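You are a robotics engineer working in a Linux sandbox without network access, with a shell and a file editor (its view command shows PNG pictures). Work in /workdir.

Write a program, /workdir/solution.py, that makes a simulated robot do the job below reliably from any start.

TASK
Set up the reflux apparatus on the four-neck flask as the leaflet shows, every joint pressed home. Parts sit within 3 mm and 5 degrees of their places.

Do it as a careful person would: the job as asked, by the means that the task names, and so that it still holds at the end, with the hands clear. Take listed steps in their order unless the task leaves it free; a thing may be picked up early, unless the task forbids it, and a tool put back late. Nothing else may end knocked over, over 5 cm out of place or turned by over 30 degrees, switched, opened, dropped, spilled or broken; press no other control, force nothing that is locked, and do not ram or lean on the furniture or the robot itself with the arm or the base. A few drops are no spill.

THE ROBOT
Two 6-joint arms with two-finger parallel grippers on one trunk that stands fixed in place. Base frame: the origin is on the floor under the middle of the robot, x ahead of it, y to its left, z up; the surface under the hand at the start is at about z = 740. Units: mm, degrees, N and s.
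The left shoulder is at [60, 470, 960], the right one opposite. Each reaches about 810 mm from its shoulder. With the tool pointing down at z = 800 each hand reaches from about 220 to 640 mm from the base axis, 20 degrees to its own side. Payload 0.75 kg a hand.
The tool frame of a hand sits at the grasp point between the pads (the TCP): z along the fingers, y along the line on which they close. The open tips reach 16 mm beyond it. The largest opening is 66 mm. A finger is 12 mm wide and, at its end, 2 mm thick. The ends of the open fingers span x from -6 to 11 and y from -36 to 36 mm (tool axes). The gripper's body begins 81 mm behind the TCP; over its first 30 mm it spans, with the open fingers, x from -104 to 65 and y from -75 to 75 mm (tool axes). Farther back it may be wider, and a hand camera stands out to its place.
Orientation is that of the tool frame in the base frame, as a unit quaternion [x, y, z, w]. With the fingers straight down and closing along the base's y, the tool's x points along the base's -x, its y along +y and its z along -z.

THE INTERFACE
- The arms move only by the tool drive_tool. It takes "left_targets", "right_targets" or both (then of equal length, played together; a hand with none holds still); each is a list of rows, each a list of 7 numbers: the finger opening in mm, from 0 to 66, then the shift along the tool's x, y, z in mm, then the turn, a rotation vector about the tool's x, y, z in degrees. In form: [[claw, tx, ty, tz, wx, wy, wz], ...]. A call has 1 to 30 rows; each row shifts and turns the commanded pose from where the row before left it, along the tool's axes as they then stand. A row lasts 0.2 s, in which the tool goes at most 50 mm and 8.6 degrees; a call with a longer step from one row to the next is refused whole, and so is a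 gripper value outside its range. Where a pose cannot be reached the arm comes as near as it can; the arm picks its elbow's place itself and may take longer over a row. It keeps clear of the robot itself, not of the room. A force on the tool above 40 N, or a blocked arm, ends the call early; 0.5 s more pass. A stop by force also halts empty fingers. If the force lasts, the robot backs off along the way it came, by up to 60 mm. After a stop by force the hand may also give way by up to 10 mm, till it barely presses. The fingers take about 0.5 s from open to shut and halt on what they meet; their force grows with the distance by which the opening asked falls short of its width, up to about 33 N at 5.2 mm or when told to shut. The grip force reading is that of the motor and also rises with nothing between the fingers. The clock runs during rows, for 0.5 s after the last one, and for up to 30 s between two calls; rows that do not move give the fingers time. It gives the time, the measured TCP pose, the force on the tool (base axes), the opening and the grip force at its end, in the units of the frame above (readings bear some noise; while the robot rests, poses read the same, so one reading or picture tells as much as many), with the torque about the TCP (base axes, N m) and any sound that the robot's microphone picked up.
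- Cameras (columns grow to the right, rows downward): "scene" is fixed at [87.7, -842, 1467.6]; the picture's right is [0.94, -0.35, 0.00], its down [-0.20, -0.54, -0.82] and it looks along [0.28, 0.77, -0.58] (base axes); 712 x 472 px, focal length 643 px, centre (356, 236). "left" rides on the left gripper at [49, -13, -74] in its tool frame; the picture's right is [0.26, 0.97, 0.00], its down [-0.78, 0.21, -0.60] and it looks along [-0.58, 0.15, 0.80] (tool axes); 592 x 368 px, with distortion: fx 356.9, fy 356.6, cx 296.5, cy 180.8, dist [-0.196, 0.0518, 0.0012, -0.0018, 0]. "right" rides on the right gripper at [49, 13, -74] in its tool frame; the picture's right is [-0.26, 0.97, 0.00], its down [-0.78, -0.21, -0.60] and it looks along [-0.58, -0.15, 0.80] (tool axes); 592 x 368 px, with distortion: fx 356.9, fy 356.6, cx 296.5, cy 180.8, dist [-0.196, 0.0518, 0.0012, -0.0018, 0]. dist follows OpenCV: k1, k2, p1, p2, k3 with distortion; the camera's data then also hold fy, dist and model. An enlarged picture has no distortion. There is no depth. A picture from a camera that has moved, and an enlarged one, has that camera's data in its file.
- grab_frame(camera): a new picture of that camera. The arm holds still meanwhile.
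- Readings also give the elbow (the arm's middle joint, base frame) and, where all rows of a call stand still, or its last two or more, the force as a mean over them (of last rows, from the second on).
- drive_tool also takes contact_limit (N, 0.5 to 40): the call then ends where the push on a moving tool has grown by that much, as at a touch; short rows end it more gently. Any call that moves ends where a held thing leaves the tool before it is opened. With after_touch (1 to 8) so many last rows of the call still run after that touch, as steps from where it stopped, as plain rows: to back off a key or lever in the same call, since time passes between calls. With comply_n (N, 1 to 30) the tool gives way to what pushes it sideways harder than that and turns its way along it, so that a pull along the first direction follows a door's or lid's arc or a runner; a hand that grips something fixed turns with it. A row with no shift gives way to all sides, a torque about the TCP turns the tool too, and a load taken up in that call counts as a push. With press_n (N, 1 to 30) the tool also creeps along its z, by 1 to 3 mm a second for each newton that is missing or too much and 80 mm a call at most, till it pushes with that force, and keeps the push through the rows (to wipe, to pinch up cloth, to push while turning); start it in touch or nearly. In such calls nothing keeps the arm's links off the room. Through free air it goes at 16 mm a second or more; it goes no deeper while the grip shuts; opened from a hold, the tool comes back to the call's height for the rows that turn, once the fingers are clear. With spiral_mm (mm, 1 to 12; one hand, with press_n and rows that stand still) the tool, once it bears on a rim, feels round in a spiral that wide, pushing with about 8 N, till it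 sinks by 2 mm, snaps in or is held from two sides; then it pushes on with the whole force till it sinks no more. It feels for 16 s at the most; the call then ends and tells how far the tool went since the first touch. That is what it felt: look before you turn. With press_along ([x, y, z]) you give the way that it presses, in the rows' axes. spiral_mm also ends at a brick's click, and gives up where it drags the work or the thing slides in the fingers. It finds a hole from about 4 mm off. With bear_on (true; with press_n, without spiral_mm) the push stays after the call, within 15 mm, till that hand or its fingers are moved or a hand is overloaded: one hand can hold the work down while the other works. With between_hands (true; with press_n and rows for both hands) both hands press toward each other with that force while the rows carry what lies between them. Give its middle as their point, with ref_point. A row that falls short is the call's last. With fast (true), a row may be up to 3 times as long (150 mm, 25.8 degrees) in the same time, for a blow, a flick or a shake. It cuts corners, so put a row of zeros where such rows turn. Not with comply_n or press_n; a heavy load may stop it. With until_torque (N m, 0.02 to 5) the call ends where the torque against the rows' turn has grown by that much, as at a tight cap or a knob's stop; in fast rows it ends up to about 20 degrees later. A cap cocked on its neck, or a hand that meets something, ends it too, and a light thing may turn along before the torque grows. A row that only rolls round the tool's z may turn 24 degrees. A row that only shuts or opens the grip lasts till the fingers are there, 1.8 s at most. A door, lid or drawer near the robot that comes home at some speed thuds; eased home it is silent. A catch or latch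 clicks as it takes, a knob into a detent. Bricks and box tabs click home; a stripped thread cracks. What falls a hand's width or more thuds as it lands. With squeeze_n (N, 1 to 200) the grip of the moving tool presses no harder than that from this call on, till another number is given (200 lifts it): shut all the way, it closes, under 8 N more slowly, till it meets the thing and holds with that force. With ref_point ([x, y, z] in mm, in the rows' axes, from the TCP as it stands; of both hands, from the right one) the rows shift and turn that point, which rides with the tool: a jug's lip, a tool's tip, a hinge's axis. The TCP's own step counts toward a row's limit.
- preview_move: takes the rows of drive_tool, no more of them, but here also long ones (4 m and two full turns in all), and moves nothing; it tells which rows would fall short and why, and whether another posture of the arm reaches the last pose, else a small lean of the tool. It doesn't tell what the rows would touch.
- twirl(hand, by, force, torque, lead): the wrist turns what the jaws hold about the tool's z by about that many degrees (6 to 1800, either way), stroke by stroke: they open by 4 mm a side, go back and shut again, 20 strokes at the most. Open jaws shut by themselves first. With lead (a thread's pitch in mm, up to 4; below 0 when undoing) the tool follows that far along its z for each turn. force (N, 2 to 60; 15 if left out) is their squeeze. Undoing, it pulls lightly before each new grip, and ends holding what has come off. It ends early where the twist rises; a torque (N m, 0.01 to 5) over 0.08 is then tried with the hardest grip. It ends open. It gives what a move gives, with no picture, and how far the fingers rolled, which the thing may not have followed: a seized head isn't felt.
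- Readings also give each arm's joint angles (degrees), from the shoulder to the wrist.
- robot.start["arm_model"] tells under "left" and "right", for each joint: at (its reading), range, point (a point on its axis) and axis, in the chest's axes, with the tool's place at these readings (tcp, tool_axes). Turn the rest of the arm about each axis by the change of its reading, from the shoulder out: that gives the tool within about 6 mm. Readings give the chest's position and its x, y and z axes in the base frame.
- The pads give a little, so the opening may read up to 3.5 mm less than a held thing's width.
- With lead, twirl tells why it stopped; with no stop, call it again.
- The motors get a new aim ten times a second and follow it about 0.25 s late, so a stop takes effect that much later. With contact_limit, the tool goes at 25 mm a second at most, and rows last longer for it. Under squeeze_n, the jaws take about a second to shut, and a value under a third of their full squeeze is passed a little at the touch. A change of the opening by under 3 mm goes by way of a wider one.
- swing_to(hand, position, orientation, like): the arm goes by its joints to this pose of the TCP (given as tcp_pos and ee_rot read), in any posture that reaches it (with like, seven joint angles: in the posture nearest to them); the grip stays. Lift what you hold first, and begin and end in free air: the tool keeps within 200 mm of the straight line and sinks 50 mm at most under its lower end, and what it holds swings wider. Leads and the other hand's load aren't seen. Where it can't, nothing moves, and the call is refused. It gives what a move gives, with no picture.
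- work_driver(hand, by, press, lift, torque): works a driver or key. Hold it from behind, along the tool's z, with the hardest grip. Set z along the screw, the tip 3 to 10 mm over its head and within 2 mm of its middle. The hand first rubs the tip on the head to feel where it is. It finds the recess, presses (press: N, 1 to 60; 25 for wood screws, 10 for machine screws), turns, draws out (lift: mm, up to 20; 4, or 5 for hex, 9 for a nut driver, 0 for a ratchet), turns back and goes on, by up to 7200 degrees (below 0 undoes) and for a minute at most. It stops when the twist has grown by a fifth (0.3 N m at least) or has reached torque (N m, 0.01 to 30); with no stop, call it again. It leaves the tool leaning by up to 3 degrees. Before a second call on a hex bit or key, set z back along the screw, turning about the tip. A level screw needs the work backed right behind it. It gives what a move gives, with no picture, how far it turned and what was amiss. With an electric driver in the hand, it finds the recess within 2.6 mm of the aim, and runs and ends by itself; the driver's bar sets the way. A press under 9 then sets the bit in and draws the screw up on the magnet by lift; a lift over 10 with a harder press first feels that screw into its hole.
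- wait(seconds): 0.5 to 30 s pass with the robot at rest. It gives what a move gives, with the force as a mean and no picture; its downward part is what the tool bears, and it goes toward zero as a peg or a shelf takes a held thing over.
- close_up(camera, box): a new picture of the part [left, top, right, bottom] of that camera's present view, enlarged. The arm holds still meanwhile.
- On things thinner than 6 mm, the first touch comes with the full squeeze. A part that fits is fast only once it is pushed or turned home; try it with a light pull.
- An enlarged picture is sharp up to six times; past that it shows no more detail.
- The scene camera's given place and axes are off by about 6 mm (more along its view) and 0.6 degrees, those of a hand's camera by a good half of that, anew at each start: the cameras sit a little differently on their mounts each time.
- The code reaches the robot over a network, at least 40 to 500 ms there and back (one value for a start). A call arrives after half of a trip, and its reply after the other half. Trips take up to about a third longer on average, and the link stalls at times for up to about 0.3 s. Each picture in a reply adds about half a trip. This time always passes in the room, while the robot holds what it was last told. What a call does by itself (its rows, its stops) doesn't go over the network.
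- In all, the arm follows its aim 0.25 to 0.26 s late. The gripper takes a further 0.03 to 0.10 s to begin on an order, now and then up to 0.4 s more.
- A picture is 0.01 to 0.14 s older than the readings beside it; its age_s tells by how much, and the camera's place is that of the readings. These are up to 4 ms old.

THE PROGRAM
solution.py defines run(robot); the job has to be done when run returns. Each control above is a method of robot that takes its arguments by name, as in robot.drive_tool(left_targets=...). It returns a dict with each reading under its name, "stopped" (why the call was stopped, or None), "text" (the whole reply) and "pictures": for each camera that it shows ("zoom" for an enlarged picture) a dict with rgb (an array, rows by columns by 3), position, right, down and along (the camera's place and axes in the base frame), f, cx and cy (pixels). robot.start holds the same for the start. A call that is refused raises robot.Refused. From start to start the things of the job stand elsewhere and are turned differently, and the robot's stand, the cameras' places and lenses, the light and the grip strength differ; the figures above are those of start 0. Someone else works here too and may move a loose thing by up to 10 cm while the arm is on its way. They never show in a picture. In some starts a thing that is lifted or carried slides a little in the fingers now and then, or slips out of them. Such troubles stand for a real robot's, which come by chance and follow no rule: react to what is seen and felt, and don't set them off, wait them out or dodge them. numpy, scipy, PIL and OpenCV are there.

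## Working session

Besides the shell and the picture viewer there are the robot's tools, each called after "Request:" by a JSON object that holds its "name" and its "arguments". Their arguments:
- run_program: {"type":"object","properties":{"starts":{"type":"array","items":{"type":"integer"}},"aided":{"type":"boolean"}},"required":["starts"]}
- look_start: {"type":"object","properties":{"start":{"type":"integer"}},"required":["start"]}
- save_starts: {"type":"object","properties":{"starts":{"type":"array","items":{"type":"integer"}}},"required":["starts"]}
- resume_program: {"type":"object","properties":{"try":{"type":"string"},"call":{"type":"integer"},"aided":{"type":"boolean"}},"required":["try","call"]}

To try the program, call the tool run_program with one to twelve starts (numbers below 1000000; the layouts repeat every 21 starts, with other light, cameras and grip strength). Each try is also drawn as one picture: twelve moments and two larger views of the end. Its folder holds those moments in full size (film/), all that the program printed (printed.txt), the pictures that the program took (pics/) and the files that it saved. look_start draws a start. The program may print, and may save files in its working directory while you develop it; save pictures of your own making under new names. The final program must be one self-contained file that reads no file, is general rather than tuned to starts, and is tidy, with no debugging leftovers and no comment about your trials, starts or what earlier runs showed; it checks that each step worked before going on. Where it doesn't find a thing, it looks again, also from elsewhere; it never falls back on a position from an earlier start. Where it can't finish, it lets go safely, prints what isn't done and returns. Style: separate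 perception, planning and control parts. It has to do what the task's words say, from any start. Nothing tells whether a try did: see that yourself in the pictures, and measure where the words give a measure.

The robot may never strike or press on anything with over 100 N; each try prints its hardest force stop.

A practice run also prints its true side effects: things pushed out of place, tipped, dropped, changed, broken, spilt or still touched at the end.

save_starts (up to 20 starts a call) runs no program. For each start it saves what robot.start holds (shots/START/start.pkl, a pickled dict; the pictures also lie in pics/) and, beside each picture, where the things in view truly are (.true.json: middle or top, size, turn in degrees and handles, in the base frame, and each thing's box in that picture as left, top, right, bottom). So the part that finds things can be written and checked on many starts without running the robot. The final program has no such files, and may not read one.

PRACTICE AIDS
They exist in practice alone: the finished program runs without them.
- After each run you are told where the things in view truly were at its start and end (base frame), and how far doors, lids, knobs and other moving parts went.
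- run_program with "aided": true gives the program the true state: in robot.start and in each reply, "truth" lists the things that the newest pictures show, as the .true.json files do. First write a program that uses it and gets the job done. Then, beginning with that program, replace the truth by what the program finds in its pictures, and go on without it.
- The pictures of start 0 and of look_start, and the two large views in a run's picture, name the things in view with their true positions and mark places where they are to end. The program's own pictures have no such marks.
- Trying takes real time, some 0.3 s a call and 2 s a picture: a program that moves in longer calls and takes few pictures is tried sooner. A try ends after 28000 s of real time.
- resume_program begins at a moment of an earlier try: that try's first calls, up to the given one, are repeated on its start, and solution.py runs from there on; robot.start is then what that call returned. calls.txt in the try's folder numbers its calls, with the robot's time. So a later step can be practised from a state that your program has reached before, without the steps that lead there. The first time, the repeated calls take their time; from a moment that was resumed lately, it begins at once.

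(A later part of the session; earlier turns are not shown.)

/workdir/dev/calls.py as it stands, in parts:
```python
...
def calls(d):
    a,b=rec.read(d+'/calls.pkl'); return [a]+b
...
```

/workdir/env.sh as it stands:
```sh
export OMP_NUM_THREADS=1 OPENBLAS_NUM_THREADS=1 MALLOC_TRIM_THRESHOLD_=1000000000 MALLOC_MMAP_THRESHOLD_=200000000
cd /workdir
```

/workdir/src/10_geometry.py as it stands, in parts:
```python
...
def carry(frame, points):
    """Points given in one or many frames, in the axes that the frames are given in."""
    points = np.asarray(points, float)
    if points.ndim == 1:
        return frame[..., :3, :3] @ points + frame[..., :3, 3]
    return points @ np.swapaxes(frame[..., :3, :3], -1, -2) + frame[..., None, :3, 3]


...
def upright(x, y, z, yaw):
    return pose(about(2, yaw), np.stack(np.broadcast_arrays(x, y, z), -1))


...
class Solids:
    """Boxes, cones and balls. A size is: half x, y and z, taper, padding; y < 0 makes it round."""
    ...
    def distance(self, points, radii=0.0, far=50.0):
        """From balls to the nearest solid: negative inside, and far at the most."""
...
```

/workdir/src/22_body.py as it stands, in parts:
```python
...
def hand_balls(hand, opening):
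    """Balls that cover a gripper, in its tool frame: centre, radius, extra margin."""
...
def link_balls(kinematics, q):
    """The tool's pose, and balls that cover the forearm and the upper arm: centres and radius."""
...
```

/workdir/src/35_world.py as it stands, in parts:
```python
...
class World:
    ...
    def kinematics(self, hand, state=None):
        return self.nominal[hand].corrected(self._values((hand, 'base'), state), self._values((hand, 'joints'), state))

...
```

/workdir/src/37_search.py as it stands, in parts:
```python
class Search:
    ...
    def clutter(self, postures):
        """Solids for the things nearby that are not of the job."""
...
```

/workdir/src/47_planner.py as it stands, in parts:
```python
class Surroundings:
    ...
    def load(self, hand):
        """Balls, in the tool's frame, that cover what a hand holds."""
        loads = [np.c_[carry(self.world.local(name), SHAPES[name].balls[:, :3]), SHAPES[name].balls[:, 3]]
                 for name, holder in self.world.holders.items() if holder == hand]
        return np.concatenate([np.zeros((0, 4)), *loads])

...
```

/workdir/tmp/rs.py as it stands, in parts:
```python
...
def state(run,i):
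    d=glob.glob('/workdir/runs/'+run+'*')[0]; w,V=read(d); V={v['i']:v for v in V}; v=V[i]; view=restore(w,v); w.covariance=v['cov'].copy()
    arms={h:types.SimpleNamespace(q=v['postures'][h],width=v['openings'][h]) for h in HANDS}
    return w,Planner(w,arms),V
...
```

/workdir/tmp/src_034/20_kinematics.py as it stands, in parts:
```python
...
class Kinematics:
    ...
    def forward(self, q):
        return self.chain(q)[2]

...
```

```bash
cd /workdir; . ./env.sh; cat tmp/rs.py; cat src/37_search.py | sed -n 1,92p; cat > tmp/cl1.py <<'E'
import sys; sys.path.insert(0,'/workdir/tmp')
from rs import *
w,p,V=state('037_start2125',74)
print([ (f[:3,3].round().tolist(),s.round().tolist()) for f,s in zip(w.clutter.frames,w.clutter.sizes)])
f=open('runs/037_start2125/calls.pkl','rb'); C={}
try:
    while 1: c=pickle.load(f); C[c['n']]=c
except EOFError: pass
K=w.kinematics('left'); B=hand_balls('left',24); L=p.load('left')
cart=Solids(upright(522,480,770,0),(24,-1,30,0,0))
for n in (238,241,242,243):
    W=C[n]['want']
    if not W: continue
    P=np.r_[[W['q0']],W['path']]
    for a,b in zip(P,P[1:]):
        for s in np.linspace(0,1,8):
            q=a+s*(b-a); T=K.forward(q); d=cart.distance(carry(T,B[:,:3]),B[:,3],200); e=cart.distance(carry(T,L[:,:3]),L[:,3],200); _,LL,rad=link_balls(K,q)
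            print(n,q.round(),T[:3,3].round(),'hand %.0f'%d.min(),B[d.argmin()].round(),'load %.0f'%e.min(),'link %.0f'%cart.distance(LL,rad,200).min())
E
python3 tmp/cl1.py | head -60
```

```text
import sys; sys.path.insert(0,'/workdir/dev')
from look import *
import devrun, types
def state(run,i):
    d=glob.glob('/workdir/runs/'+run+'*')[0]; w,V=read(d); V={v['i']:v for v in V}; v=V[i]; view=restore(w,v); w.covariance=v['cov'].copy()
    arms={h:types.SimpleNamespace(q=v['postures'][h],width=v['openings'][h]) for h in HANDS}
    return w,Planner(w,arms),V
if __name__=='__main__':
    w,p,V=state('027_start2017',43); print(p.parked)
    todo=list(SEATS)
    for k in range(3):
        t=time.time(); r=p.resting('thermometer',todo,False,upright(477,131,759,0)); print(devrun.desc(r),r.direct,time.time()-t)
    for f in sorted(glob.glob('runs/02[07]*/views.pkl'))[:20]:
        s=pickle.load(open(f,'rb')); w=World(s); arms={h:types.SimpleNamespace(q=np.zeros(6)) for h in HANDS}; p=Planner(w,arms); print(np.round(s['pictures']['scene']['position']),[p.parked[h][0] for h in HANDS],end='; ')
class Search:
    """Finds things anew from the marks in some views."""

    def __init__(self, world, views):
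        self.world, self.views = world, views
        self.eyes = [world.eye(view.picture.camera, view.postures) for view in views]

    def _sights(self, label):
        """The eyes, directions and scores of all sights of a label."""
        rows = [np.zeros((0, 7))]
        for view, eye in zip(self.views, self.eyes):
            directions, scores = view.marks.sights(label, eye)
            rows.append(np.c_[np.tile(eye[:3, 3], (len(scores), 1)), directions, scores])
        rows = np.concatenate(rows)
        rows = rows[np.argsort(-rows[:, 6])[:80]]
        return rows[:, :3], rows[:, 3:6], rows[:, 6]

    @staticmethod
    def _distinct(points, scores, apart, most):
        kept = []
        for i in np.argsort(-scores):
            x, y, z = points[i]
            if 150 < x < 800 and abs(y) < 900 and TABLE - 25 < z < 1400 and len(kept) < most:
                kept += [i] * all(norm(points[i] - points[j]) > apart for j in kept)
        return points[kept]

    def at_height(self, label, height, most=8):
        """Where sights of a label come down to a height."""
        eyes, directions, scores = self._sights(label)
        ways = (height - eyes[:, 2]) / np.minimum(directions[:, 2], -1e-3)
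        return self._distinct(eyes + ways[:, None] * directions, scores * (ways > 0), 6, most)

    def crossings(self, label, slack, apart=6, most=5):
        """Where sights of a label from different eyes meet."""
        eyes, directions, scores = self._sights(label)
        a, b = np.triu_indices(len(eyes), 1)
        normals, between = np.cross(directions[a], directions[b]), eyes[b] - eyes[a]
        sines = np.maximum(norm(normals), 1e-6)
        ways = (np.cross(between, directions[b]) * normals).sum(1) / sines ** 2
        misses = (between * normals).sum(1) / sines
        points = eyes[a] + ways[:, None] * directions[a] + unit(normals) * misses[:, None] / 2
        good = (sines > 0.12) & (ways > 50) & (np.abs(misses) < 2 * slack + 2)
        points = points[good]
        passes = norm(np.cross(points[:, None] - eyes, directions)) / (slack + 1)
        return self._distinct(points, (scores / (1 + passes ** 2)).sum(1) + sines[good], apart, most)

    def _standing_frames(self, shape):
        places = [self.at_height(label, TABLE + point[2]) for label, point in zip(shape.mark_labels, shape.mark_points)]
        for (here, a), (there, b) in itertools.combinations(zip(places, shape.mark_points), 2):
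            length = norm((b - a)[:2])
            for first, second in itertools.product(here, there):
                if length > 45 and abs(norm((second - first)[:2]) - length) < 6 + 0.1 * length:
                    turn = about(2, heading(second - first) - heading(b - a))
                    yield pose(turn, (first + second - turn @ (a + b)) / 2)
        for here, a in zip(places, shape.mark_points) if shape.name == 'leaflet' else ():
            yield from pose(place=here - a)

    def _free_frames(self, shape, slack):
        central = [(self.crossings(label, slack), point[2]) for label, point in
                   zip(shape.mark_labels, shape.mark_points) if not point[:2].any()]
        rolls = np.arange(0, 360, 15) if shape.name in FACINGS else [0]
        for (here, a), (there, b) in itertools.combinations(central, 2):
            for first, second in itertools.product(here, there):
                if abs(norm(second - first) - abs(b - a)) < 3 + 2 * slack:
                    frame = frame_along((first + second) / 2, (second - first) * np.sign(b - a))
                    yield from lifted(frame, -(a + b) / 2) @ pose(about(2, rolls))

    def candidates(self, name, slack, least=2.0):
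        """Distinct frames that a thing's marks support, the best first."""
        shape = SHAPES[name]
        frames = self._free_frames(shape, slack) if name in PARTS else self._standing_frames(shape)
        frames = np.reshape(list(frames), (-1, 4, 4))
        if name != 'stand':
            aside = np.abs(frames[:, 1, 3] - self.world.frame('stand')[1, 3])
            frames = frames[(aside < 210) & (frames[:, 0, 0] > 0.98) if name == 'leaflet' else aside < 520]
        support = np.zeros(len(frames))
        for first, (view, eye) in itertools.product(range(0, len(frames), 100), zip(self.views, self.eyes)):
            merits = view.marks.of(shape).merits(shape, inverse(eye) @ frames[first:first + 100], slack)
            support[first:first + 100] += merits.max(2, initial=0).sum(1)
        ends, kept = carry(frames, shape.mark_points[:2]), []
        for i in np.argsort(-support):
            if support[i] > least and len(kept) < 3:
                kept += [i] * all(norm(ends[i] - ends[j]).max() > 12 for j in kept)
        return frames[kept]

    def hints(self, name):
        """Places at which single sights suggest a thing."""
        places = [self.at_height(label, TABLE + 0.7 * point[2] + 5, 2)
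                  for label, point in zip(SHAPES[name].mark_labels, SHAPES[name].mark_points)]
        places = np.concatenate(places)
        return self._distinct(places, (norm(places[:, None] - places) < 80).sum(1), 100, 3)

[([362.0, 495.0, 755.0], [88.0, -1.0, 15.0, 0.0, 0.0]), ([372.0, 502.0, 755.0], [88.0, -1.0, 15.0, 0.0, 0.0]), ([385.0, 491.0, 755.0], [88.0, -1.0, 15.0, 0.0, 0.0]), ([373.0, 477.0, 755.0], [88.0, -1.0, 15.0, 0.0, 0.0]), ([337.0, 493.0, 755.0], [88.0, -1.0, 15.0, 0.0, 0.0]), ([358.0, 644.0, 755.0], [42.0, -1.0, 15.0, 0.0, 0.0]), ([345.0, 591.0, 798.0], [42.0, -1.0, 58.0, 0.0, 0.0])]
238 [ -18.   26.  134.  147.   22. -143.] [454. 380. 766.] hand 77 [-10.  22. -29.   9.   2.] load 71 link 188
238 [ -18.   26.  134.  147.   22. -143.] [454. 380. 766.] hand 77 [-10.  22. -29.   9.   2.] load 71 link 188
238 [ -18.   26.  134.  147.   22. -143.] [454. 380. 767.] hand 77 [-10.  22. -29.   9.   2.] load 71 link 188
238 [ -18.   26.  134.  147.   22. -143.] [454. 380. 767.] hand 77 [-10.  22. -29.   9.   2.] load 71 link 188
238 [ -18.   26.  134.  146.   22. -143.] [454. 380. 767.] hand 77 [-10.  22. -29.   9.   2.] load 71 link 188
238 [ -18.   26.  134.  146.   22. -143.] [454. 380. 768.] hand 77 [-10.  22. -29.   9.   2.] load 71 link 189
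238 [ -18.   25.  134.  146.   22. -143.] [454. 380. 768.] hand 77 [-10.  22. -29.   9.   2.] load 71 link 189
238 [ -18.   25.  134.  146.   22. -143.] [454. 380. 768.] hand 77 [-10.  22. -29.   9.   2.] load 71 link 189
238 [ -18.   25.  134.  146.   22. -143.] [454. 380. 768.] hand 77 [-10.  22. -29.   9.   2.] load 71 link 189
238 [ -18.   25.  134.  146.   22. -143.] [454. 380. 769.] hand 77 [-10.  22. -29.   9.   2.] load 71 link 189
238 [ -18.   25.  134.  146.   22. -142.] [454. 380. 769.] hand 77 [-10.  22. -29.   9.   2.] load 71 link 190
238 [ -18.   25.  134.  146.   22. -142.] [454. 380. 770.] hand 77 [-10.  22. -29.   9.   2.] load 71 link 190
238 [ -18.   25.  134.  145.   21. -142.] [454. 380. 771.] hand 77 [-10.  22. -29.   9.   2.] load 71 link 190
238 [ -18.   25.  134.  145.   21. -142.] [454. 380. 772.] hand 77 [-10.  22. -29.   9.   2.] load 71 link 191
238 [ -18.   25.  134.  145.   21. -141.] [454. 380. 772.] hand 77 [-10.  22. -29.   9.   2.] load 71 link 191
238 [ -18.   24.  134.  145.   21. -141.] [454. 380. 773.] hand 77 [ -6.  19. -16.   7.   1.] load 71 link 192
238 [ -18.   24.  134.  145.   21. -141.] [454. 380. 773.] hand 77 [ -6.  19. -16.   7.   1.] load 71 link 192
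238 [ -18.   24.  134.  144.   21. -141.] [454. 380. 774.] hand 77 [ -6.  19. -16.   7.   1.] load 71 link 192
238 [ -18.   24.  135.  144.   21. -141.] [454. 380. 775.] hand 77 [ -6.  19. -16.   7.   1.] load 71 link 193
238 [ -18.   24.  135.  144.   21. -140.] [454. 380. 776.] hand 77 [ -6.  19. -16.   7.   1.] load 71 link 193
238 [ -18.   24.  135.  143.   20. -140.] [454. 380. 777.] hand 77 [ -6.  19. -16.   7.   1.] load 71 link 194
238 [ -18.   23.  135.  143.   20. -139.] [454. 380. 778.] hand 77 [ -6.  19. -16.   7.   1.] load 71 link 194
238 [ -18.   23.  135.  143.   20. -139.] [454. 380. 779.] hand 77 [ -6.  19. -16.   7.   1.] load 71 link 195
238 [ -18.   23.  135.  143.   20. -139.] [454. 380. 780.] hand 77 [ -6.  19. -16.   7.   1.] load 71 link 195
238 [ -18.   23.  135.  143.   20. -139.] [454. 380. 780.] hand 77 [ -6.  19. -16.   7.   1.] load 71 link 195
238 [ -18.   23.  135.  142.   20. -138.] [454. 380. 781.] hand 77 [ -6.  19. -16.   7.   1.] load 71 link 196
238 [ -18.   23.  135.  142.   20. -138.] [454. 380. 782.] hand 77 [ -6.  19. -16.   7.   1.] load 71 link 197
238 [ -18.   22.  135.  141.   20. -138.] [454. 380. 783.] hand 77 [ -6.  19. -16.   7.   1.] load 71 link 197
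238 [ -18.   22.  135.  141.   19. -137.] [454. 380. 784.] hand 77 [ -6.  19. -16.   7.   1.] load 71 link 198
238 [ -18.   22.  135.  141.   19. -137.] [454. 380. 785.] hand 77 [ -6.  19. -16.   7.   1.] load 71 link 199
238 [ -18.   22.  135.  140.   19. -136.] [454. 380. 786.] hand 77 [ -6.  19. -16.   7.   1.] load 71 link 199
238 [ -18.   21.  135.  140.   19. -136.] [454. 380. 787.] hand 77 [ -6.  19. -16.   7.   1.] load 71 link 200
238 [ -18.   21.  135.  140.   19. -136.] [454. 380. 787.] hand 77 [ -6.  19. -16.   7.   1.] load 71 link 200
238 [ -18.   21.  135.  139.   19. -135.] [454. 380. 788.] hand 77 [-1. 13. 14.  2.  0.] load 71 link 200
238 [ -18.   21.  135.  139.   19. -135.] [454. 380. 789.] hand 77 [-1. 13. 14.  2.  0.] load 71 link 200
238 [ -18.   21.  135.  138.   19. -135.] [454. 380. 790.] hand 77 [-1. 13. 14.  2.  0.] load 71 link 200
238 [ -18.   21.  135.  138.   18. -134.] [454. 380. 791.] hand 77 [-1. 13. 14.  2.  0.] load 71 link 200
238 [ -18.   20.  135.  138.   18. -134.] [454. 380. 792.] hand 77 [-1. 13. 14.  2.  0.] load 71 link 200
238 [ -18.   20.  135.  137.   18. -133.] [454. 380. 793.] hand 77 [-1. 13. 14.  2.  0.] load 71 link 200
238 [ -18.   20.  135.  137.   18. -133.] [454. 380. 794.] hand 77 [-1. 13. 14.  2.  0.] load 71 link 200
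238 [ -18.   20.  135.  137.   18. -133.] [454. 380. 794.] hand 77 [-1. 13. 14.  2.  0.] load 71 link 200
238 [ -18.   20.  135.  136.   18. -132.] [454. 380. 795.] hand 77 [-1. 13. 14.  2.  0.] load 71 link 200
238 [ -18.   20.  135.  136.   18. -132.] [454. 380. 796.] hand 77 [-1. 13. 14.  2.  0.] load 71 link 200
238 [ -18.   20.  135.  136.   18. -132.] [454. 380. 796.] hand 77 [-1. 13. 14.  2.  0.] load 71 link 200
238 [ -18.   19.  135.  135.   18. -131.] [454. 380. 797.] hand 77 [-1. 13. 14.  2.  0.] load 71 link 200
238 [ -18.   19.  135.  135.   17. -131.] [454. 380. 798.] hand 77 [-1. 13. 14.  2.  0.] load 71 link 200
238 [ -18.   19.  135.  135.   17. -131.] [454. 380. 798.] hand 77 [-1. 13. 14.  2.  0.] load 71 link 200
238 [ -18.   19.  135.  134.   17. -130.] [454. 380. 799.] hand 77 [-1. 13. 14.  2.  0.] load 71 link 200
238 [ -18.   19.  135.  134.   17. -130.] [454. 380. 799.] hand 77 [-1. 13. 14.  2.  0.] load 71 link 200
238 [ -18.   19.  135.  134.   17. -130.] [454. 380. 799.] hand 77 [-1. 13. 14.  2.  0.] load 71 link 200
238 [ -18.   19.  135.  134.   17. -130.] [454. 380. 800.] hand 77 [-1. 13. 14.  2.  0.] load 71 link 200
238 [ -18.   19.  135.  134.   17. -130.] [454. 380. 800.] hand 77 [-1. 13. 14.  2.  0.] load 71 link 200
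238 [ -18.   19.  135.  134.   17. -130.] [454. 380. 800.] hand 77 [-1. 13. 14.  2.  0.] load 71 link 200
238 [ -18.   19.  135.  134.   17. -130.] [454. 380. 801.] hand 77 [-1. 13. 14.  2.  0.] load 71 link 200
238 [ -18.   19.  135.  133.   17. -129.] [454. 380. 801.] hand 77 [-1. 13. 14.  2.  0.] load 71 link 200
238 [ -18.   19.  135.  133.   17. -129.] [454. 380. 801.] hand 77 [-1. 13. 14.  2.  0.] load 71 link 200
241 [ -18.   19.  135.  136.   17. -132.] [453. 379. 800.] hand 79 [-1. 13. 14.  2.  0.] load 73 link 200
241 [ -18.   19.  135.  136.   17. -132.] [453. 379. 800.] hand 79 [-1. 13. 14.  2.  0.] load 73 link 200
241 [ -18.   19.  135.  136.   17. -132.] [453. 379. 800.] hand 79 [-1. 13. 14.  2.  0.] load 73 link 200Traceback (most recent call last):
  File "/workdir/tmp/cl1.py", line 18, in <module>
    print(n,q.round(),T[:3,3].round(),'hand %.0f'%d.min(),B[d.argmin()].round(),'load %.0f'%e.min(),'link %.0f'%cart.distance(LL,rad,200).min())
    ~~~~~^^^^^^^^^^^^^^^^^^^^^^^^^^^^^^^^^^^^^^^^^^^^^^^^^^^^^^^^^^^^^^^^^^^^^^^^^^^^^^^^^^^^^^^^^^^^^^^^^^^^^^^^^^^^^^^^^^^^^^^^^^^^^^^^^^^^^^^
BrokenPipeError: [Errno 32] Broken pipe
```

```bash
cd /workdir; . ./env.sh; python3 tmp/cl1.py | awk 'NR>57' | awk 'NR%3==0' | head -24; cat > tmp/cl2.py <<'E'
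import sys; sys.path.insert(0,'/workdir/tmp')
from rs import *
for d in sorted(glob.glob('runs/03[567]_*')):
    f=open(d+'/views.pkl','rb'); pickle.load(f); T={}
    for k in range(22):
        v=pickle.load(f)
        for t in v['truth'] or []: T[t['name']]=t
    S=Solids(*v['clutter']); out=[]
    for n in('clogged cartridge','filter hood','scrap tray','clamp knob','filter base','white liner','liner lid'):
        if n in T: out.append('%s %4.0f'%(n[-5:],S.distance(np.array(T[n]['centre'],float)[None],0,999)[0] if len(v['clutter'][0]) else 999))
    print(d[5:],len(v['clutter'][0]),*out)
print({n:(np.round(t['centre']).tolist(),np.round(t['size']).tolist()) for n,t in T.items()})
E
python3 tmp/cl2.py; cat src/70_job.py | sed -n '1,140p'
```

```text
241 [ -18.   19.  135.  136.   17. -132.] [453. 379. 800.] hand 79 [-1. 13. 14.  2.  0.] load 73 link 200
241 [ -18.   19.  135.  135.   17. -132.] [453. 380. 800.] hand 79 [-1. 13. 14.  2.  0.] load 73 link 200
241 [ -18.   19.  135.  135.   17. -131.] [453. 380. 801.] hand 79 [-1. 13. 14.  2.  0.] load 72 link 200
241 [ -18.   19.  135.  134.   17. -130.] [453. 380. 802.] hand 78 [-1. 13. 14.  2.  0.] load 72 link 200
241 [ -18.   18.  135.  133.   18. -130.] [453. 380. 803.] hand 78 [-1. 13. 14.  2.  0.] load 71 link 200
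241 [ -19.   18.  135.  132.   18. -129.] [453. 381. 803.] hand 77 [-1. 13. 14.  2.  0.] load 71 link 200
241 [ -19.   18.  135.  130.   18. -128.] [453. 381. 805.] hand 77 [-1. 13. 14.  2.  0.] load 70 link 200
241 [ -19.   18.  135.  128.   18. -127.] [453. 382. 806.] hand 76 [-1. 13. 14.  2.  0.] load 69 link 200
241 [ -19.   18.  135.  127.   18. -126.] [453. 382. 807.] hand 76 [-1. 13. 14.  2.  0.] load 68 link 200
241 [ -19.   17.  135.  124.   19. -124.] [453. 383. 809.] hand 75 [-1. 13. 14.  2.  0.] load 66 link 200
241 [ -19.   17.  135.  123.   19. -123.] [453. 384. 810.] hand 75 [-1. 13. 14.  2.  0.] load 65 link 200
241 [ -20.   17.  135.  120.   19. -121.] [452. 384. 811.] hand 75 [-1. 13. 14.  2.  0.] load 64 link 200
241 [ -20.   17.  135.  118.   20. -120.] [452. 385. 813.] hand 74 [-1. 13. 14.  2.  0.] load 63 link 200
241 [ -20.   16.  135.  117.   20. -119.] [451. 386. 814.] hand 74 [-1. 13. 14.  2.  0.] load 62 link 200
241 [ -20.   16.  135.  114.   20. -117.] [451. 387. 815.] hand 74 [-1. 13. 14.  2.  0.] load 60 link 200
241 [ -20.   16.  135.  112.   21. -115.] [450. 387. 816.] hand 74 [-1. 13. 14.  2.  0.] load 59 link 200
241 [ -21.   16.  135.  110.   21. -114.] [449. 388. 817.] hand 74 [-1. 13. 14.  2.  0.] load 58 link 200
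241 [ -21.   15.  135.  108.   21. -113.] [448. 389. 818.] hand 74 [-1. 13. 14.  2.  0.] load 57 link 200
241 [ -21.   15.  135.  107.   21. -112.] [448. 389. 819.] hand 74 [-1. 13. 14.  2.  0.] load 56 link 200
241 [ -21.   15.  135.  104.   22. -110.] [446. 390. 820.] hand 75 [-1. 13. 14.  2.  0.] load 55 link 200
241 [ -21.   15.  135.  102.   22. -108.] [445. 391. 821.] hand 75 [-1. 13. 14.  2.  0.] load 54 link 200
241 [ -22.   14.  135.  100.   22. -107.] [444. 391. 822.] hand 76 [-1. 13. 14.  2.  0.] load 53 link 200
241 [ -22.   14.  135.   98.   22. -106.] [443. 392. 823.] hand 76 [-1. 13. 14.  2.  0.] load 52 link 200
241 [ -22.   14.  135.   96.   23. -104.] [441. 392. 823.] hand 77 [-1. 13. 14.  2.  0.] load 50 link 200
035_start2081 17 ridge  -26  hood  -25  tray  -14  knob  -14  base  108 liner  997 r lid  991
035_start2101 13 ridge  -27  hood  -40  tray  -14  knob  -14  base  100 liner  968 r lid  964
035_start2102 13 ridge  -30  hood   46  tray  -14  knob  -14  base  -38
035_start2104 5 ridge  -10  hood   67  tray  -14  knob   44  base  168 liner  992 r lid  987
035_start2107 16 ridge  -30  hood  -28  tray  -14  knob  -14  base   92
035_start2110 18 ridge  -28  hood  -36  tray  -14  knob  -14  base  -31 liner  980
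035_start2114 10 ridge  -21  hood  -23  tray  -14  knob   39 liner  985 r lid  982
035_start2115 9 ridge  -28  hood   71  tray  -14  knob  -14  base   97 liner  991 r lid  987
035_start2116 17 ridge  -30  hood  -32  tray  -14  knob  -14  base   95
035_start2118 6 ridge  -30  hood   63  tray  -14  knob   37  base  163 liner  996
036_start2100 13 ridge  -30  hood  -37  tray  -14  knob  -14  base   98
036_start2103 9 ridge    0  hood   38  tray  -14  knob  -14 liner  997 r lid  994
036_start2105 14 ridge  -30  hood  -29  tray  -14  knob  -14  base   97 liner  993 r lid  989
036_start2106 6 ridge   61  hood   68  tray  -14  knob  -14  base  113 liner  999
036_start2108 20 ridge  -20  hood  -37  tray  -14  knob  -14  base  -32 liner  996 r lid  990
036_start2109 11 ridge  -30  hood   14  tray  -14 liner  982 r lid  979
036_start2111 16 ridge  -30  hood  -35  tray  -14  knob  -14  base  -40 liner  992 r lid  987
036_start2119 14 ridge  -30  hood   64  tray  -14  knob  -14  base   99 liner  980
036_start2122 6 ridge  -30  hood   63  tray  -14  knob   45  base  172 liner  989 r lid  984
036_start2123 19 ridge  -30  hood  -31  tray  -14  knob  -14  base  -23 liner  978 r lid  974
037_start2124 12 ridge  -30  hood  -36  tray  -14  knob   25  base   98 liner  999 r lid  994
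037_start2125 7 ridge   48  hood   65  tray  -14  knob  -14  base  103 liner  983
037_start2126 14 ridge  -30  hood  -22  tray  -14  knob  -14  base  121
037_start2127 1 ridge   69 liner  999 r lid  994
037_start2128 18 ridge  -30  hood  -39  tray  -14  knob  -14  base   95
037_start2129 13 ridge  -17  hood  -28  tray  -14  knob   20  base   93
037_start2130 15 ridge  -30  tray  -14 liner  961 r lid  965
037_start2131 18 ridge  -23  hood  -39  tray  -14  knob  -14  base  105 liner  992
037_start2132 19 ridge  -30  hood  -38  tray  -14  knob  -14  base  -32 liner  988 r lid  983
{'red septum': ([319.0, -197.0, 761.0], [26.0, 26.0, 42.0]), 'thermometer adapter': ([452.0, -169.0, 924.0], [24.0, 24.0, 58.0]), 'dropping funnel': ([317.0, -10.0, 830.0], [32.0, 39.0, 181.0]), 'bulb condenser': ([591.0, 161.0, 834.0], [34.0, 55.0, 189.0]), 'yellow thermometer': ([394.0, 126.0, 861.0], [14.0, 12.0, 210.0]), 'green stopper': ([476.0, -14.0, 762.0], [27.0, 27.0, 44.0]), 'drying tube': ([360.0, -124.0, 783.0], [27.0, 27.0, 86.0]), 'clamp knob': ([350.0, 480.0, 754.0], [33.0, 33.0, 28.0]), 'filter base': ([460.0, 580.0, 817.0], [90.0, 90.0, 155.0]), 'filter hood': ([500.0, 440.0, 784.0], [58.0, 58.0, 88.0]), 'scrap tray': ([365.0, 345.0, 754.0], [120.0, 120.0, 28.0]), 'pressure plate': ([350.0, 690.0, 751.0], [43.0, 43.0, 22.0]), 'glassware holder': ([394.0, 126.0, 782.0], [90.0, 230.0, 85.0]), 'liner lid': ([375.0, -740.0, 747.0], [44.0, 44.0, 15.0]), 'white liner': ([465.0, -740.0, 785.0], [44.0, 44.0, 91.0]), 'clogged cartridge': ([520.0, 330.0, 770.0], [42.0, 42.0, 60.0]), 'leaflet': ([674.0, -158.0, 873.0], [420.0, 193.0, 265.0])}
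class Mover:
    """Moves the arms through the room, and looks at things from where they are best seen."""

    def __init__(self, robot):
        self.body = Body(robot)
        self.arms, self.watch = self.body.arms, Watch(self.body)
        self.world = self.watch.world
        self.planner = Planner(self.world, self.arms)

    def frame(self, name):
        return self.world.frame(name, self.watch.postures)

    def tool(self, hand):
        return self.world.kinematics(hand).forward(self.arms[hand].q)

    def held(self, hand):
        return next((name for name, holder in self.world.holders.items() if holder == hand), None)

    def _reach(self, hand, posture, **options):
        """Whether a free way leads to a posture. An arm that goes astray on it takes another from there."""
        for left in (2, 1, 0):
            route = self.planner.route(hand, posture, **options)
            if route is None:
                return False
            try:
                self.arms[hand].travel(route[1:], 0.7 if self.held(hand) else 1.0)
                return True
            except Astray:
                if not left:
                    raise
        return False

    def go(self, hand, posture):
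        if not self._reach(hand, posture):
            raise Setback(f'the {hand} arm finds no free way')

    def line(self, hand, tool, **options):
        self.arms[hand].line(self.world.kinematics(hand), tool, **options)

    def park(self, hand):
        if np.abs(self.arms[hand].q - self.planner.parked[hand]).max() > 4:
            self.go(hand, self.planner.parked[hand])

    def overview(self):
        """Views of the whole work place from the scene camera, with the arms out of its way."""
        for hand in HANDS:
            if not self.held(hand):
                self.park(hand)
        return self.watch.overview()

    def open_wide(self, hand):
        if self.arms[hand].claw < Arm.WIDEST and self.planner.space(hand).clearance(self.arms[hand].q) > 22:
            self.arms[hand].grip(Arm.WIDEST)

    def look_at(self, points, hands=HANDS, margin=30.0, **wishes):
        """A list with one view of the points from a free hand; it is empty if none gets to see them."""
        offers = [offer for hand in hands if not self.held(hand)
                  for offer in self.planner.viewpoints(hand, points, **wishes)]
        for _, hand, posture in sorted(offers, key=lambda offer: -offer[0])[:4]:
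            self.open_wide(hand)
            if self._reach(hand, posture, efforts=[(120, 28)]):
                self.open_wide(hand)
                return [self.watch.take(hand, points, margin)]
        return []

    def look_at_facing(self, name, also=Solids()):
        """A list with a view that shows which way a part faces; it is empty if that is sure or does not matter."""
        if name not in FACINGS or self.world.turn_doubt(name, self.watch.postures) < 1.3:
            return []
        frame, marks = self.frame(name), SHAPES[name].mark_points
        doubt = np.outer(frame[:3, 0], frame[:3, 0]) + 0.02 * np.eye(3)
        return self.look_at(carry(frame, marks[marks[:, 1] > 0] + 6 * Y_AXIS), margin=60, doubt=doubt, also=also)

    def _unknown_side(self, place, views):
        """A doubt that is largest in the direction in which the views tell least about a place."""
        knowledge = 0.1 * np.eye(3)
        for view in views:
            eye = self.world.eye(view.picture.camera, view.postures)
            if view.picture.shows(carry(inverse(eye), place), 20):
                along = unit(place - eye[:3, 3])
                knowledge += np.eye(3) - np.outer(along, along)
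        return np.linalg.inv(knowledge)

    def _sweep(self):
        """Places on the table that together cover the work place."""
        middle = self.world.frame('stand')[:3, 3] if 'stand' in self.world.anchors else np.array([430, -50, TABLE])
        return [middle + (x, y, 50) for x, y in ((0, 200), (0, -180), (40, 40), (-40, -60), (-120, 150), (100, -200))]

    def survey(self):
        """Looks the work place over from above, and finds all things of the job."""
        self.planner.lacking = set(SHAPES)
        views = self.watch.first_views() + self.overview()
        for _ in range(3):
            places = self._sweep()
            for hand, turn in (('left', (0, 2, 4, 0)), ('right', (1, 3, 5, 1))):
                for i in turn:
                    area = places[i] + np.transpose(combinations((-120, 0, 120), (-170, 0, 170), 0))
                    views += self.look_at(area, [hand], 300, doubt=self._unknown_side(places[i], views), nearest=330)
                self.park(hand)
            self.watch.take_stock(views)
            if 'stand' in self.world.anchors:
                return self.find([name for name in SHAPES if name != 'stand'], views, located=True)
        raise Setback('the flask is not to be seen')

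    def find(self, names, views, located=False):
        """Looks for things from ever new places, until it is sure where they are."""
        leads = {name: [carry(self.frame(name), SHAPES[name].middle * UP)] * 2 if name in self.world.anchors else []
                 for name in names}
        looks = dict.fromkeys(names, 0)
        while True:
            for name in names if not located else ():
                self.watch.recognise(name, views)
            located = False
            self.planner.lacking = {name for name in PARTS if name not in self.world.anchors}
            names = [name for name in names if not self.watch.settles(name, views)
                     and looks[name] < (12 if name in self.planner.lacking else 3)]
            if not names:
                break
            name = min(names, key=looks.get)
            fresh = self._look_for(name, leads[name], looks[name], views)
            looks[name] += 1
            self.watch.absorb(fresh)
            views = views + fresh
        if self.planner.lacking:
            raise Setback(f"the {' and the '.join(sorted(self.planner.lacking))} cannot be found")

    def _look_for(self, name, leads, looks, views):
        """New views of where a thing is thought to be, was last, is hinted at, or might be."""
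        if name in self.world.anchors:
            points, margin = self.watch.marks_of(name), 60
        elif name == 'leaflet':
            points, margin = self.world.frame('stand')[None, :3, 3] + (200, -100, 130), 400
        else:
            hints = Search(self.world, views).hints(name)
            places = [*leads, *hints[:2], *hints[:1], *self._sweep()]
            points, margin = places[looks % len(places)][None], 140
        doubt = self._unknown_side(points.mean(0), views[-3:])
        fresh = self.look_at(points, margin=margin, about_things=[name], doubt=doubt, nearest=200 + margin / 2)
        return fresh if looks % 2 else fresh + [self.watch.take('scene', points, margin)]
Traceback (most recent call last):
  File "/workdir/tmp/cl1.py", line 18, in <module>
    print(n,q.round(),T[:3,3].round(),'hand %.0f'%d.min(),B[d.argmin()].round(),'load %.0f'%e.min(),'link %.0f'%cart.distance(LL,rad,200).min())
    ~~~~~^^^^^^^^^^^^^^^^^^^^^^^^^^^^^^^^^^^^^^^^^^^^^^^^^^^^^^^^^^^^^^^^^^^^^^^^^^^^^^^^^^^^^^^^^^^^^^^^^^^^^^^^^^^^^^^^^^^^^^^^^^^^^^^^^^^^^^^
BrokenPipeError: [Errno 32] Broken pipe
```

```bash
cd /workdir; . ./env.sh; cat src/45_grasps.py; sed -n '/^class Solids/,/^def \|^class [A-RT-Z]/p' src/10_geometry.py; grep -n "TABLETOP\|PLATFORM" src/[0-7]*.py
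```

```text
NO_WAY = -1000.0
BACK = 45.0         # mm that a hand comes straight in, and goes straight out
HOVER = 18.0        # mm between a part's tip and its socket before it goes in


@dataclass
class Grasps:
    """Ways to hold a part. Those of one kind differ only by a turn about the part's axis."""
    holds: np.ndarray       # the tool's pose in the part's frame
    widths: np.ndarray
    merits: np.ndarray
    kinds: np.ndarray

    def __getitem__(self, index):
        return Grasps(self.holds[index], self.widths[index], self.merits[index], self.kinds[index])

    @classmethod
    def repeated(cls, hold, width, count):
        return cls(np.tile(hold, (count, 1, 1)), np.full(count, width), np.zeros(count), np.zeros(count, int))


@cache
def grasps_of(name, fine=False):
    """All grasps across a part's axis: by height, by slant to the axis, by depth in the fingers and by turn."""
    shape, rows = PARTS[name], []
    slants = np.arange(10, 171, 10) if fine else np.array([20, 40, 55, 70, 90, 115, 140])
    for low, high, radius in shape.grips:
        heights = np.arange(high, low + 3, -2.5) if high - low < 20 else np.arange(high - 6, low + 3, -12)
        height, slant, depth = combinations(heights, np.r_[0, slants, -slants, 180], (7, 11.5))
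        cosine, sine = np.cos(np.radians(slant)), np.abs(np.sin(np.radians(slant)))
        down, up = (np.minimum((16 + way * np.sign(cosine) * depth) / (np.abs(cosine) + 1e-6), 6 / (sine + 1e-6))
                    for way in (-1, 1))
        contact = np.minimum(height + up, high) - np.maximum(height - down, low)
        merit = np.minimum(contact, 14) / 9 - np.abs(height - shape.middle) / 150 - 0.7 * (depth > 10)
        merit += 0.3 * ((slant > -100) & (slant < 30)) + np.minimum(high - height + down, 20) / 12 - 1
        rows.append(np.c_[height, slant, depth, np.full(len(height), 2 * radius), merit][contact > 6.5])
    rows = np.concatenate(rows)
    kinds, turns = combinations(np.arange(len(rows)), np.arange(0, 360, 7.5 if fine else 15))
    height, slant, depth, widths, merits = rows[kinds].T
    holds = lifted(upright(0, 0, height, turns) @ pose(about(1, 180 - slant)), -depth) @ pose(place=(-PADS[0], 0, 0))
    grasps = Grasps(holds, widths, merits, kinds)
    return grasps[hand_gaps('right', holds[:, None], widths + 4, shape.solids, 2).min((1, 2)) > -0.3]


@dataclass
class Reach:
    """How an arm takes a part from a place, or brings it there."""
    hand: str
    frame: np.ndarray       # of the part in that place
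    hold: np.ndarray
    width: float
    opening: float
    posture: np.ndarray
    lift: np.ndarray        # the straight move that frees the part from the place
    merit: float
    host: str = 'stand'     # the thing that the place belongs to
    direct: bool = False    # whether the same hold brings the part home

    @property
    def tool(self):
        return self.frame @ self.hold


@dataclass
class Options:
    """Grasps of a part in places, rated for one hand."""
    hand: str
    frames: np.ndarray
    grasps: Grasps
    lift: np.ndarray
    merits: np.ndarray
    postures: np.ndarray
    openings: np.ndarray

    @property
    def possible(self):
        return self.merits > NO_WAY / 2

    def reach(self, i, more=0.0):
        return Reach(self.hand, self.frames[i], self.grasps.holds[i], self.grasps.widths[i], self.openings[i],
                     self.postures[i], self.lift, self.merits[i] + more)

    def best(self, more=0.0):
        total = self.merits + more
        if total.max(initial=NO_WAY) < NO_WAY / 2:
            return None
        return self.reach(total.argmax(), (total - self.merits)[total.argmax()])


class Assessor:
    """Rates grasps for one hand: coming in open, and going out shut along a lift."""

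    SPARES = (26, 13)       # mm by which the fingers open wider than what they hold

    def __init__(self, kinematics, hand, q, obstacles, slack=0.0, tried=()):
        self.kinematics, self.hand, self.q, self.obstacles, self.slack = kinematics, hand, q, obstacles, slack
        self.tried = [reach.tool for reach in tried if reach.hand == hand]
        self.tips = hand_balls(hand, 0)[:, 2] > -10

    def _roughly_free(self, tools):
        bulk = np.array([(0, 62, -83, 24), (0, -62, -83, 24), (-98, 0, -111, 36), (-5, 0, -172, 42), (48, 0, -82, 15)])
        return self.obstacles.distance(carry(tools, bulk[:, :3]), bulk[:, 3], 1).min(1) + self.slack > 0

    def _comfort(self, ways, openings):
        gaps = hand_gaps(self.hand, ways, openings, self.obstacles, 13).min(1)
        near, far = gaps[:, self.tips].min(1) + self.slack / 3, gaps[:, ~self.tips].min(1) + self.slack
        comfort = 2 * np.sqrt(np.clip(near / 4.5, 0, 1)) + np.clip(far / 12, 0, 1)
        return np.where(np.minimum(near, far) > 0.3, comfort, NO_WAY)

    def _arm_merits(self, ways):
        """For the better of both wrist postures along ways of the tool: its merit, and its start."""
        kinematics = self.kinematics
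        paths = kinematics.nearest(ways[:, None], kinematics.postures(ways[:, 0])[:, :, None])
        bent = np.nan_to_num(paths[..., 4] * np.sign(paths[..., :1, 4])) - Space.SINGULAR - 4
        ease = np.minimum(kinematics.room(paths) - Space.LEAST_ROOM, bent).min(-1)
        links, space = np.full(ease.shape, -1.0), Space(kinematics, self.hand, self.obstacles, Arm.WIDEST)
        links[ease > 0] = space.arm_clearance(paths[ease > 0][:, [0, 3, 6]]).min(-1)
        travel = norm(np.nan_to_num(paths[:, :, 0]) - self.q) / 400
        merits = np.where(links > 0, np.minimum(links / 20, 1) + np.minimum(ease / 15, 1) - travel, NO_WAY)
        return merits.max(1), paths[np.arange(len(ways)), merits.argmax(1), 0]

    def _staleness(self, tools):
        """How much poses of the tool are like those that were tried in vain."""
        likeness = np.zeros(len(tools))
        for tool in self.tried:
            slant, roll = (angle_between(tools[:, :3, axis], tool[:3, axis]) for axis in (2, 0))
            likeness += (norm(tools[:, :3, 3] - tool[:3, 3]) < 80) * (slant < 25) * (1.5 + 1.5 * (roll < 35))
        return likeness

    def _leaving(self, tools, widths, lift):
        """How freely a shut hand goes along the lift, and how much room it has behind."""
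        rises = np.outer(np.linspace(0, 1, int(min(norm(lift) / 5, 10)) + 1) ** max(1, norm(lift) / 90), lift)
        behind = hand_gaps(self.hand, lifted(tools, -1.8 * BACK)[:, None], widths, self.obstacles, 15)
        return self._comfort(shifted(tools[:, None], rises), widths) + behind.min((1, 2)) / 15 - 1

    def options(self, name, frames, grasps, lift):
        count, kinematics = len(grasps.holds), self.kinematics
        frames, postures = np.broadcast_to(frames, grasps.holds.shape), np.zeros((count, 6))
        tools, best, openings = frames @ grasps.holds, np.full(count, NO_WAY), np.zeros(count)
        chosen = np.nonzero(kinematics.room(kinematics.postures(tools)).max(1) > Space.LEAST_ROOM)[0]
        chosen = chosen[self._roughly_free(tools[chosen])]
        ways = np.stack([tools[chosen], *(lifted(tools[chosen], -share * BACK) for share in (0.3, 0.65, 1)),
                         *(shifted(tools[chosen], share * lift) for share in (0.3, 0.65, 1))], 1)
        merits, postures[chosen] = self._arm_merits(ways)
        good = merits > NO_WAY / 2
        merits[good] += self._leaving(tools[chosen[good]], grasps.widths[chosen[good]], lift)
        for spare in self.SPARES:
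            good = (merits > NO_WAY / 2) & (best[chosen] < merits + 3 + spare / 40)
            some, opening = chosen[good], grasps.widths[chosen[good]] + spare
            merit = merits[good] + self._comfort(ways[good, :4], opening) + spare / 40
            own = hand_gaps(self.hand, inverse(frames[some])[:, None] @ ways[good, :3], opening, PARTS[name].solids, 2)
            better = (merit > np.maximum(best[some], NO_WAY / 2)) & (own.min((1, 2)) + self.slack > 1.5)
            best[some[better]], openings[some[better]] = merit[better], opening[better]
        return Options(self.hand, frames, grasps, lift, best - self._staleness(tools), postures, openings)


def shared_gaps(hand, hold, width, grasps):
    """The gaps that the other hand, taking these grasps, keeps from this one as it holds and leaves."""
    least = Assessor.SPARES[1]
    balls = [(lifted(hold, -back), hand_balls(hand, width + spare))
             for back, spare in ((0, 0), (0, least), (BACK / 3, least))]
    giver = sum((Solids.balls(b[:, :3], b[:, 3] + b[:, 4]).at(frame) for frame, b in balls), Solids())
    gaps = hand_gaps(other(hand), grasps.holds[:, None], grasps.widths, giver, 10).min((1, 2))
    ways = np.stack([lifted(grasps.holds[gaps > 2], -back) for back in (0, BACK / 3, BACK)], 1)
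    coming = hand_gaps(other(hand), ways, grasps.widths[gaps > 2] + least, giver, 10).min((1, 2))
    gaps[gaps > 2] = np.minimum(gaps[gaps > 2], coming)
    return gaps
class Solids:
    """Boxes, cones and balls. A size is: half x, y and z, taper, padding; y < 0 makes it round."""

    def __init__(self, frames=(), sizes=()):
        self.frames = np.reshape(frames, (-1, 4, 4))
        self.sizes = np.reshape(sizes, (-1, 5))

    @classmethod
    def balls(cls, centres, radii):
        return cls(pose(place=centres), np.c_[np.zeros((len(radii), 4)), radii])

    def __add__(self, other):
        return Solids(np.r_[self.frames, other.frames], np.r_[self.sizes, other.sizes])

    def at(self, frame):
        return Solids(frame @ self.frames, self.sizes)

    @property
    def extents(self):
        """Half the sides of boxes that just hold the solids, in their own axes."""
        wide, deep, high, taper, pad = self.sizes.T
        wide = wide + np.abs(taper) * high
        return np.c_[wide, np.where(deep < 0, wide, deep), high] + pad[:, None]

    @staticmethod
    def _outside(points, sizes):
        """How far points lie outside the solids in whose axes they are given; negative inside."""
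        (x, y, z), (wide, deep, high, taper, pad) = np.moveaxis(points, -1, 0), sizes.T
        over = np.where(deep < 0, np.hypot(x, y) - taper * z, np.abs(x)) - wide
        over = np.array([over, np.where(deep < 0, -1e3, np.abs(y) - deep), np.abs(z) - high])
        return np.sqrt((np.maximum(over, 0) ** 2).sum(0)) + np.minimum(over.max(0), 0) - pad

    def _within(self, points, far):
        """Those solids that may come within far of the points."""
        centres, extents = self.frames[:, :3, 3], (np.abs(self.frames[:, :3, :3]) * self.extents[:, None]).sum(2) + far
        near = ((centres + extents > points.min(0)) & (centres - extents < points.max(0))).all(1)
        return Solids(self.frames[near], self.sizes[near])

    def distance(self, points, radii=0.0, far=50.0):
        """From balls to the nearest solid: negative inside, and far at the most."""
        flat = np.reshape(points, (-1, 3)).astype('f4')
        radii = np.broadcast_to(radii, np.shape(points)[:-1]).ravel().astype('f4')
        result = np.full(len(flat), far, 'f4')
        near = self._within(flat, radii.max() + far) if len(flat) else self
        turns, centres = near.frames[:, :3, :3].astype('f4'), near.frames[:, :3, 3].astype('f4')
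        sizes = near.sizes.astype('f4')
        bounds = norm(np.maximum(sizes[:, :3], 0)) + sizes[:, 4] + np.float32(far + 2)
        for first in range(0, len(flat), 4000):
            some, pads = flat[first:first + 4000], radii[first:first + 4000]
            apart = (some ** 2).sum(1)[:, None] + (centres ** 2).sum(1) - 2 * some @ centres.T
            i, j = np.nonzero(apart < (bounds + pads[:, None]) ** 2)
            local = np.einsum('nk,nkl->nl', some[i] - centres[j], turns[j])
            np.minimum.at(result, first + i, self._outside(local, sizes[j]) - pads[i])
        return result.reshape(np.shape(points)[:-1])

    def cut(self, starts, ends):
        """Whether the straight lines from starts to ends run through any solid."""
        centres, extents, ways = self.frames[:, :3, 3], self.extents, ends - starts
        along, lengths = ways @ centres.T - (ways * starts).sum(1)[:, None], (ways ** 2).sum(1)[:, None]
        nearest = np.clip(along / lengths, 0, 1)
        apart = (starts ** 2).sum(1)[:, None] + (centres ** 2).sum(1) - 2 * starts @ centres.T
        i, j = np.nonzero(apart + nearest * (nearest * lengths - 2 * along) < (extents ** 2).sum(1))
        start, way = np.einsum('ank,nkl->anl', [starts[i] - centres[j], ways[i]], self.frames[j, :3, :3])
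        sides = (np.array([-extents[j], extents[j]]) - start) / np.where(way == 0, 1e-9, way)
        enter, leave = np.maximum(sides.min(0).max(1), 0), np.minimum(sides.max(0).min(1), 1)
        i, j, start, way, enter, leave = (some[enter < leave] for some in (i, j, start, way, enter, leave))
        shares = enter + (leave - enter) * np.array([0.03, 0.1, 0.22, 0.36, 0.5, 0.64, 0.78, 0.93])[:, None]
        inside = (self._outside(start + shares[..., None] * way, self.sizes[j]) < -0.15).any(0)
        return np.bincount(i[inside], minlength=len(starts)) > 0
src/22_body.py:1:PLATFORM = Solids(pose(place=(-130, 0, TABLE)), (300, 700, 98, 0, 0))
src/22_body.py:2:TABLETOP = Solids(pose(place=(500, 0, TABLE - 300)), (1500, 1500, 300, 0, 0))
src/47_planner.py:30:        solids = self.world.solids(self.postures, [*without, *held]) + PLATFORM + TABLETOP
```

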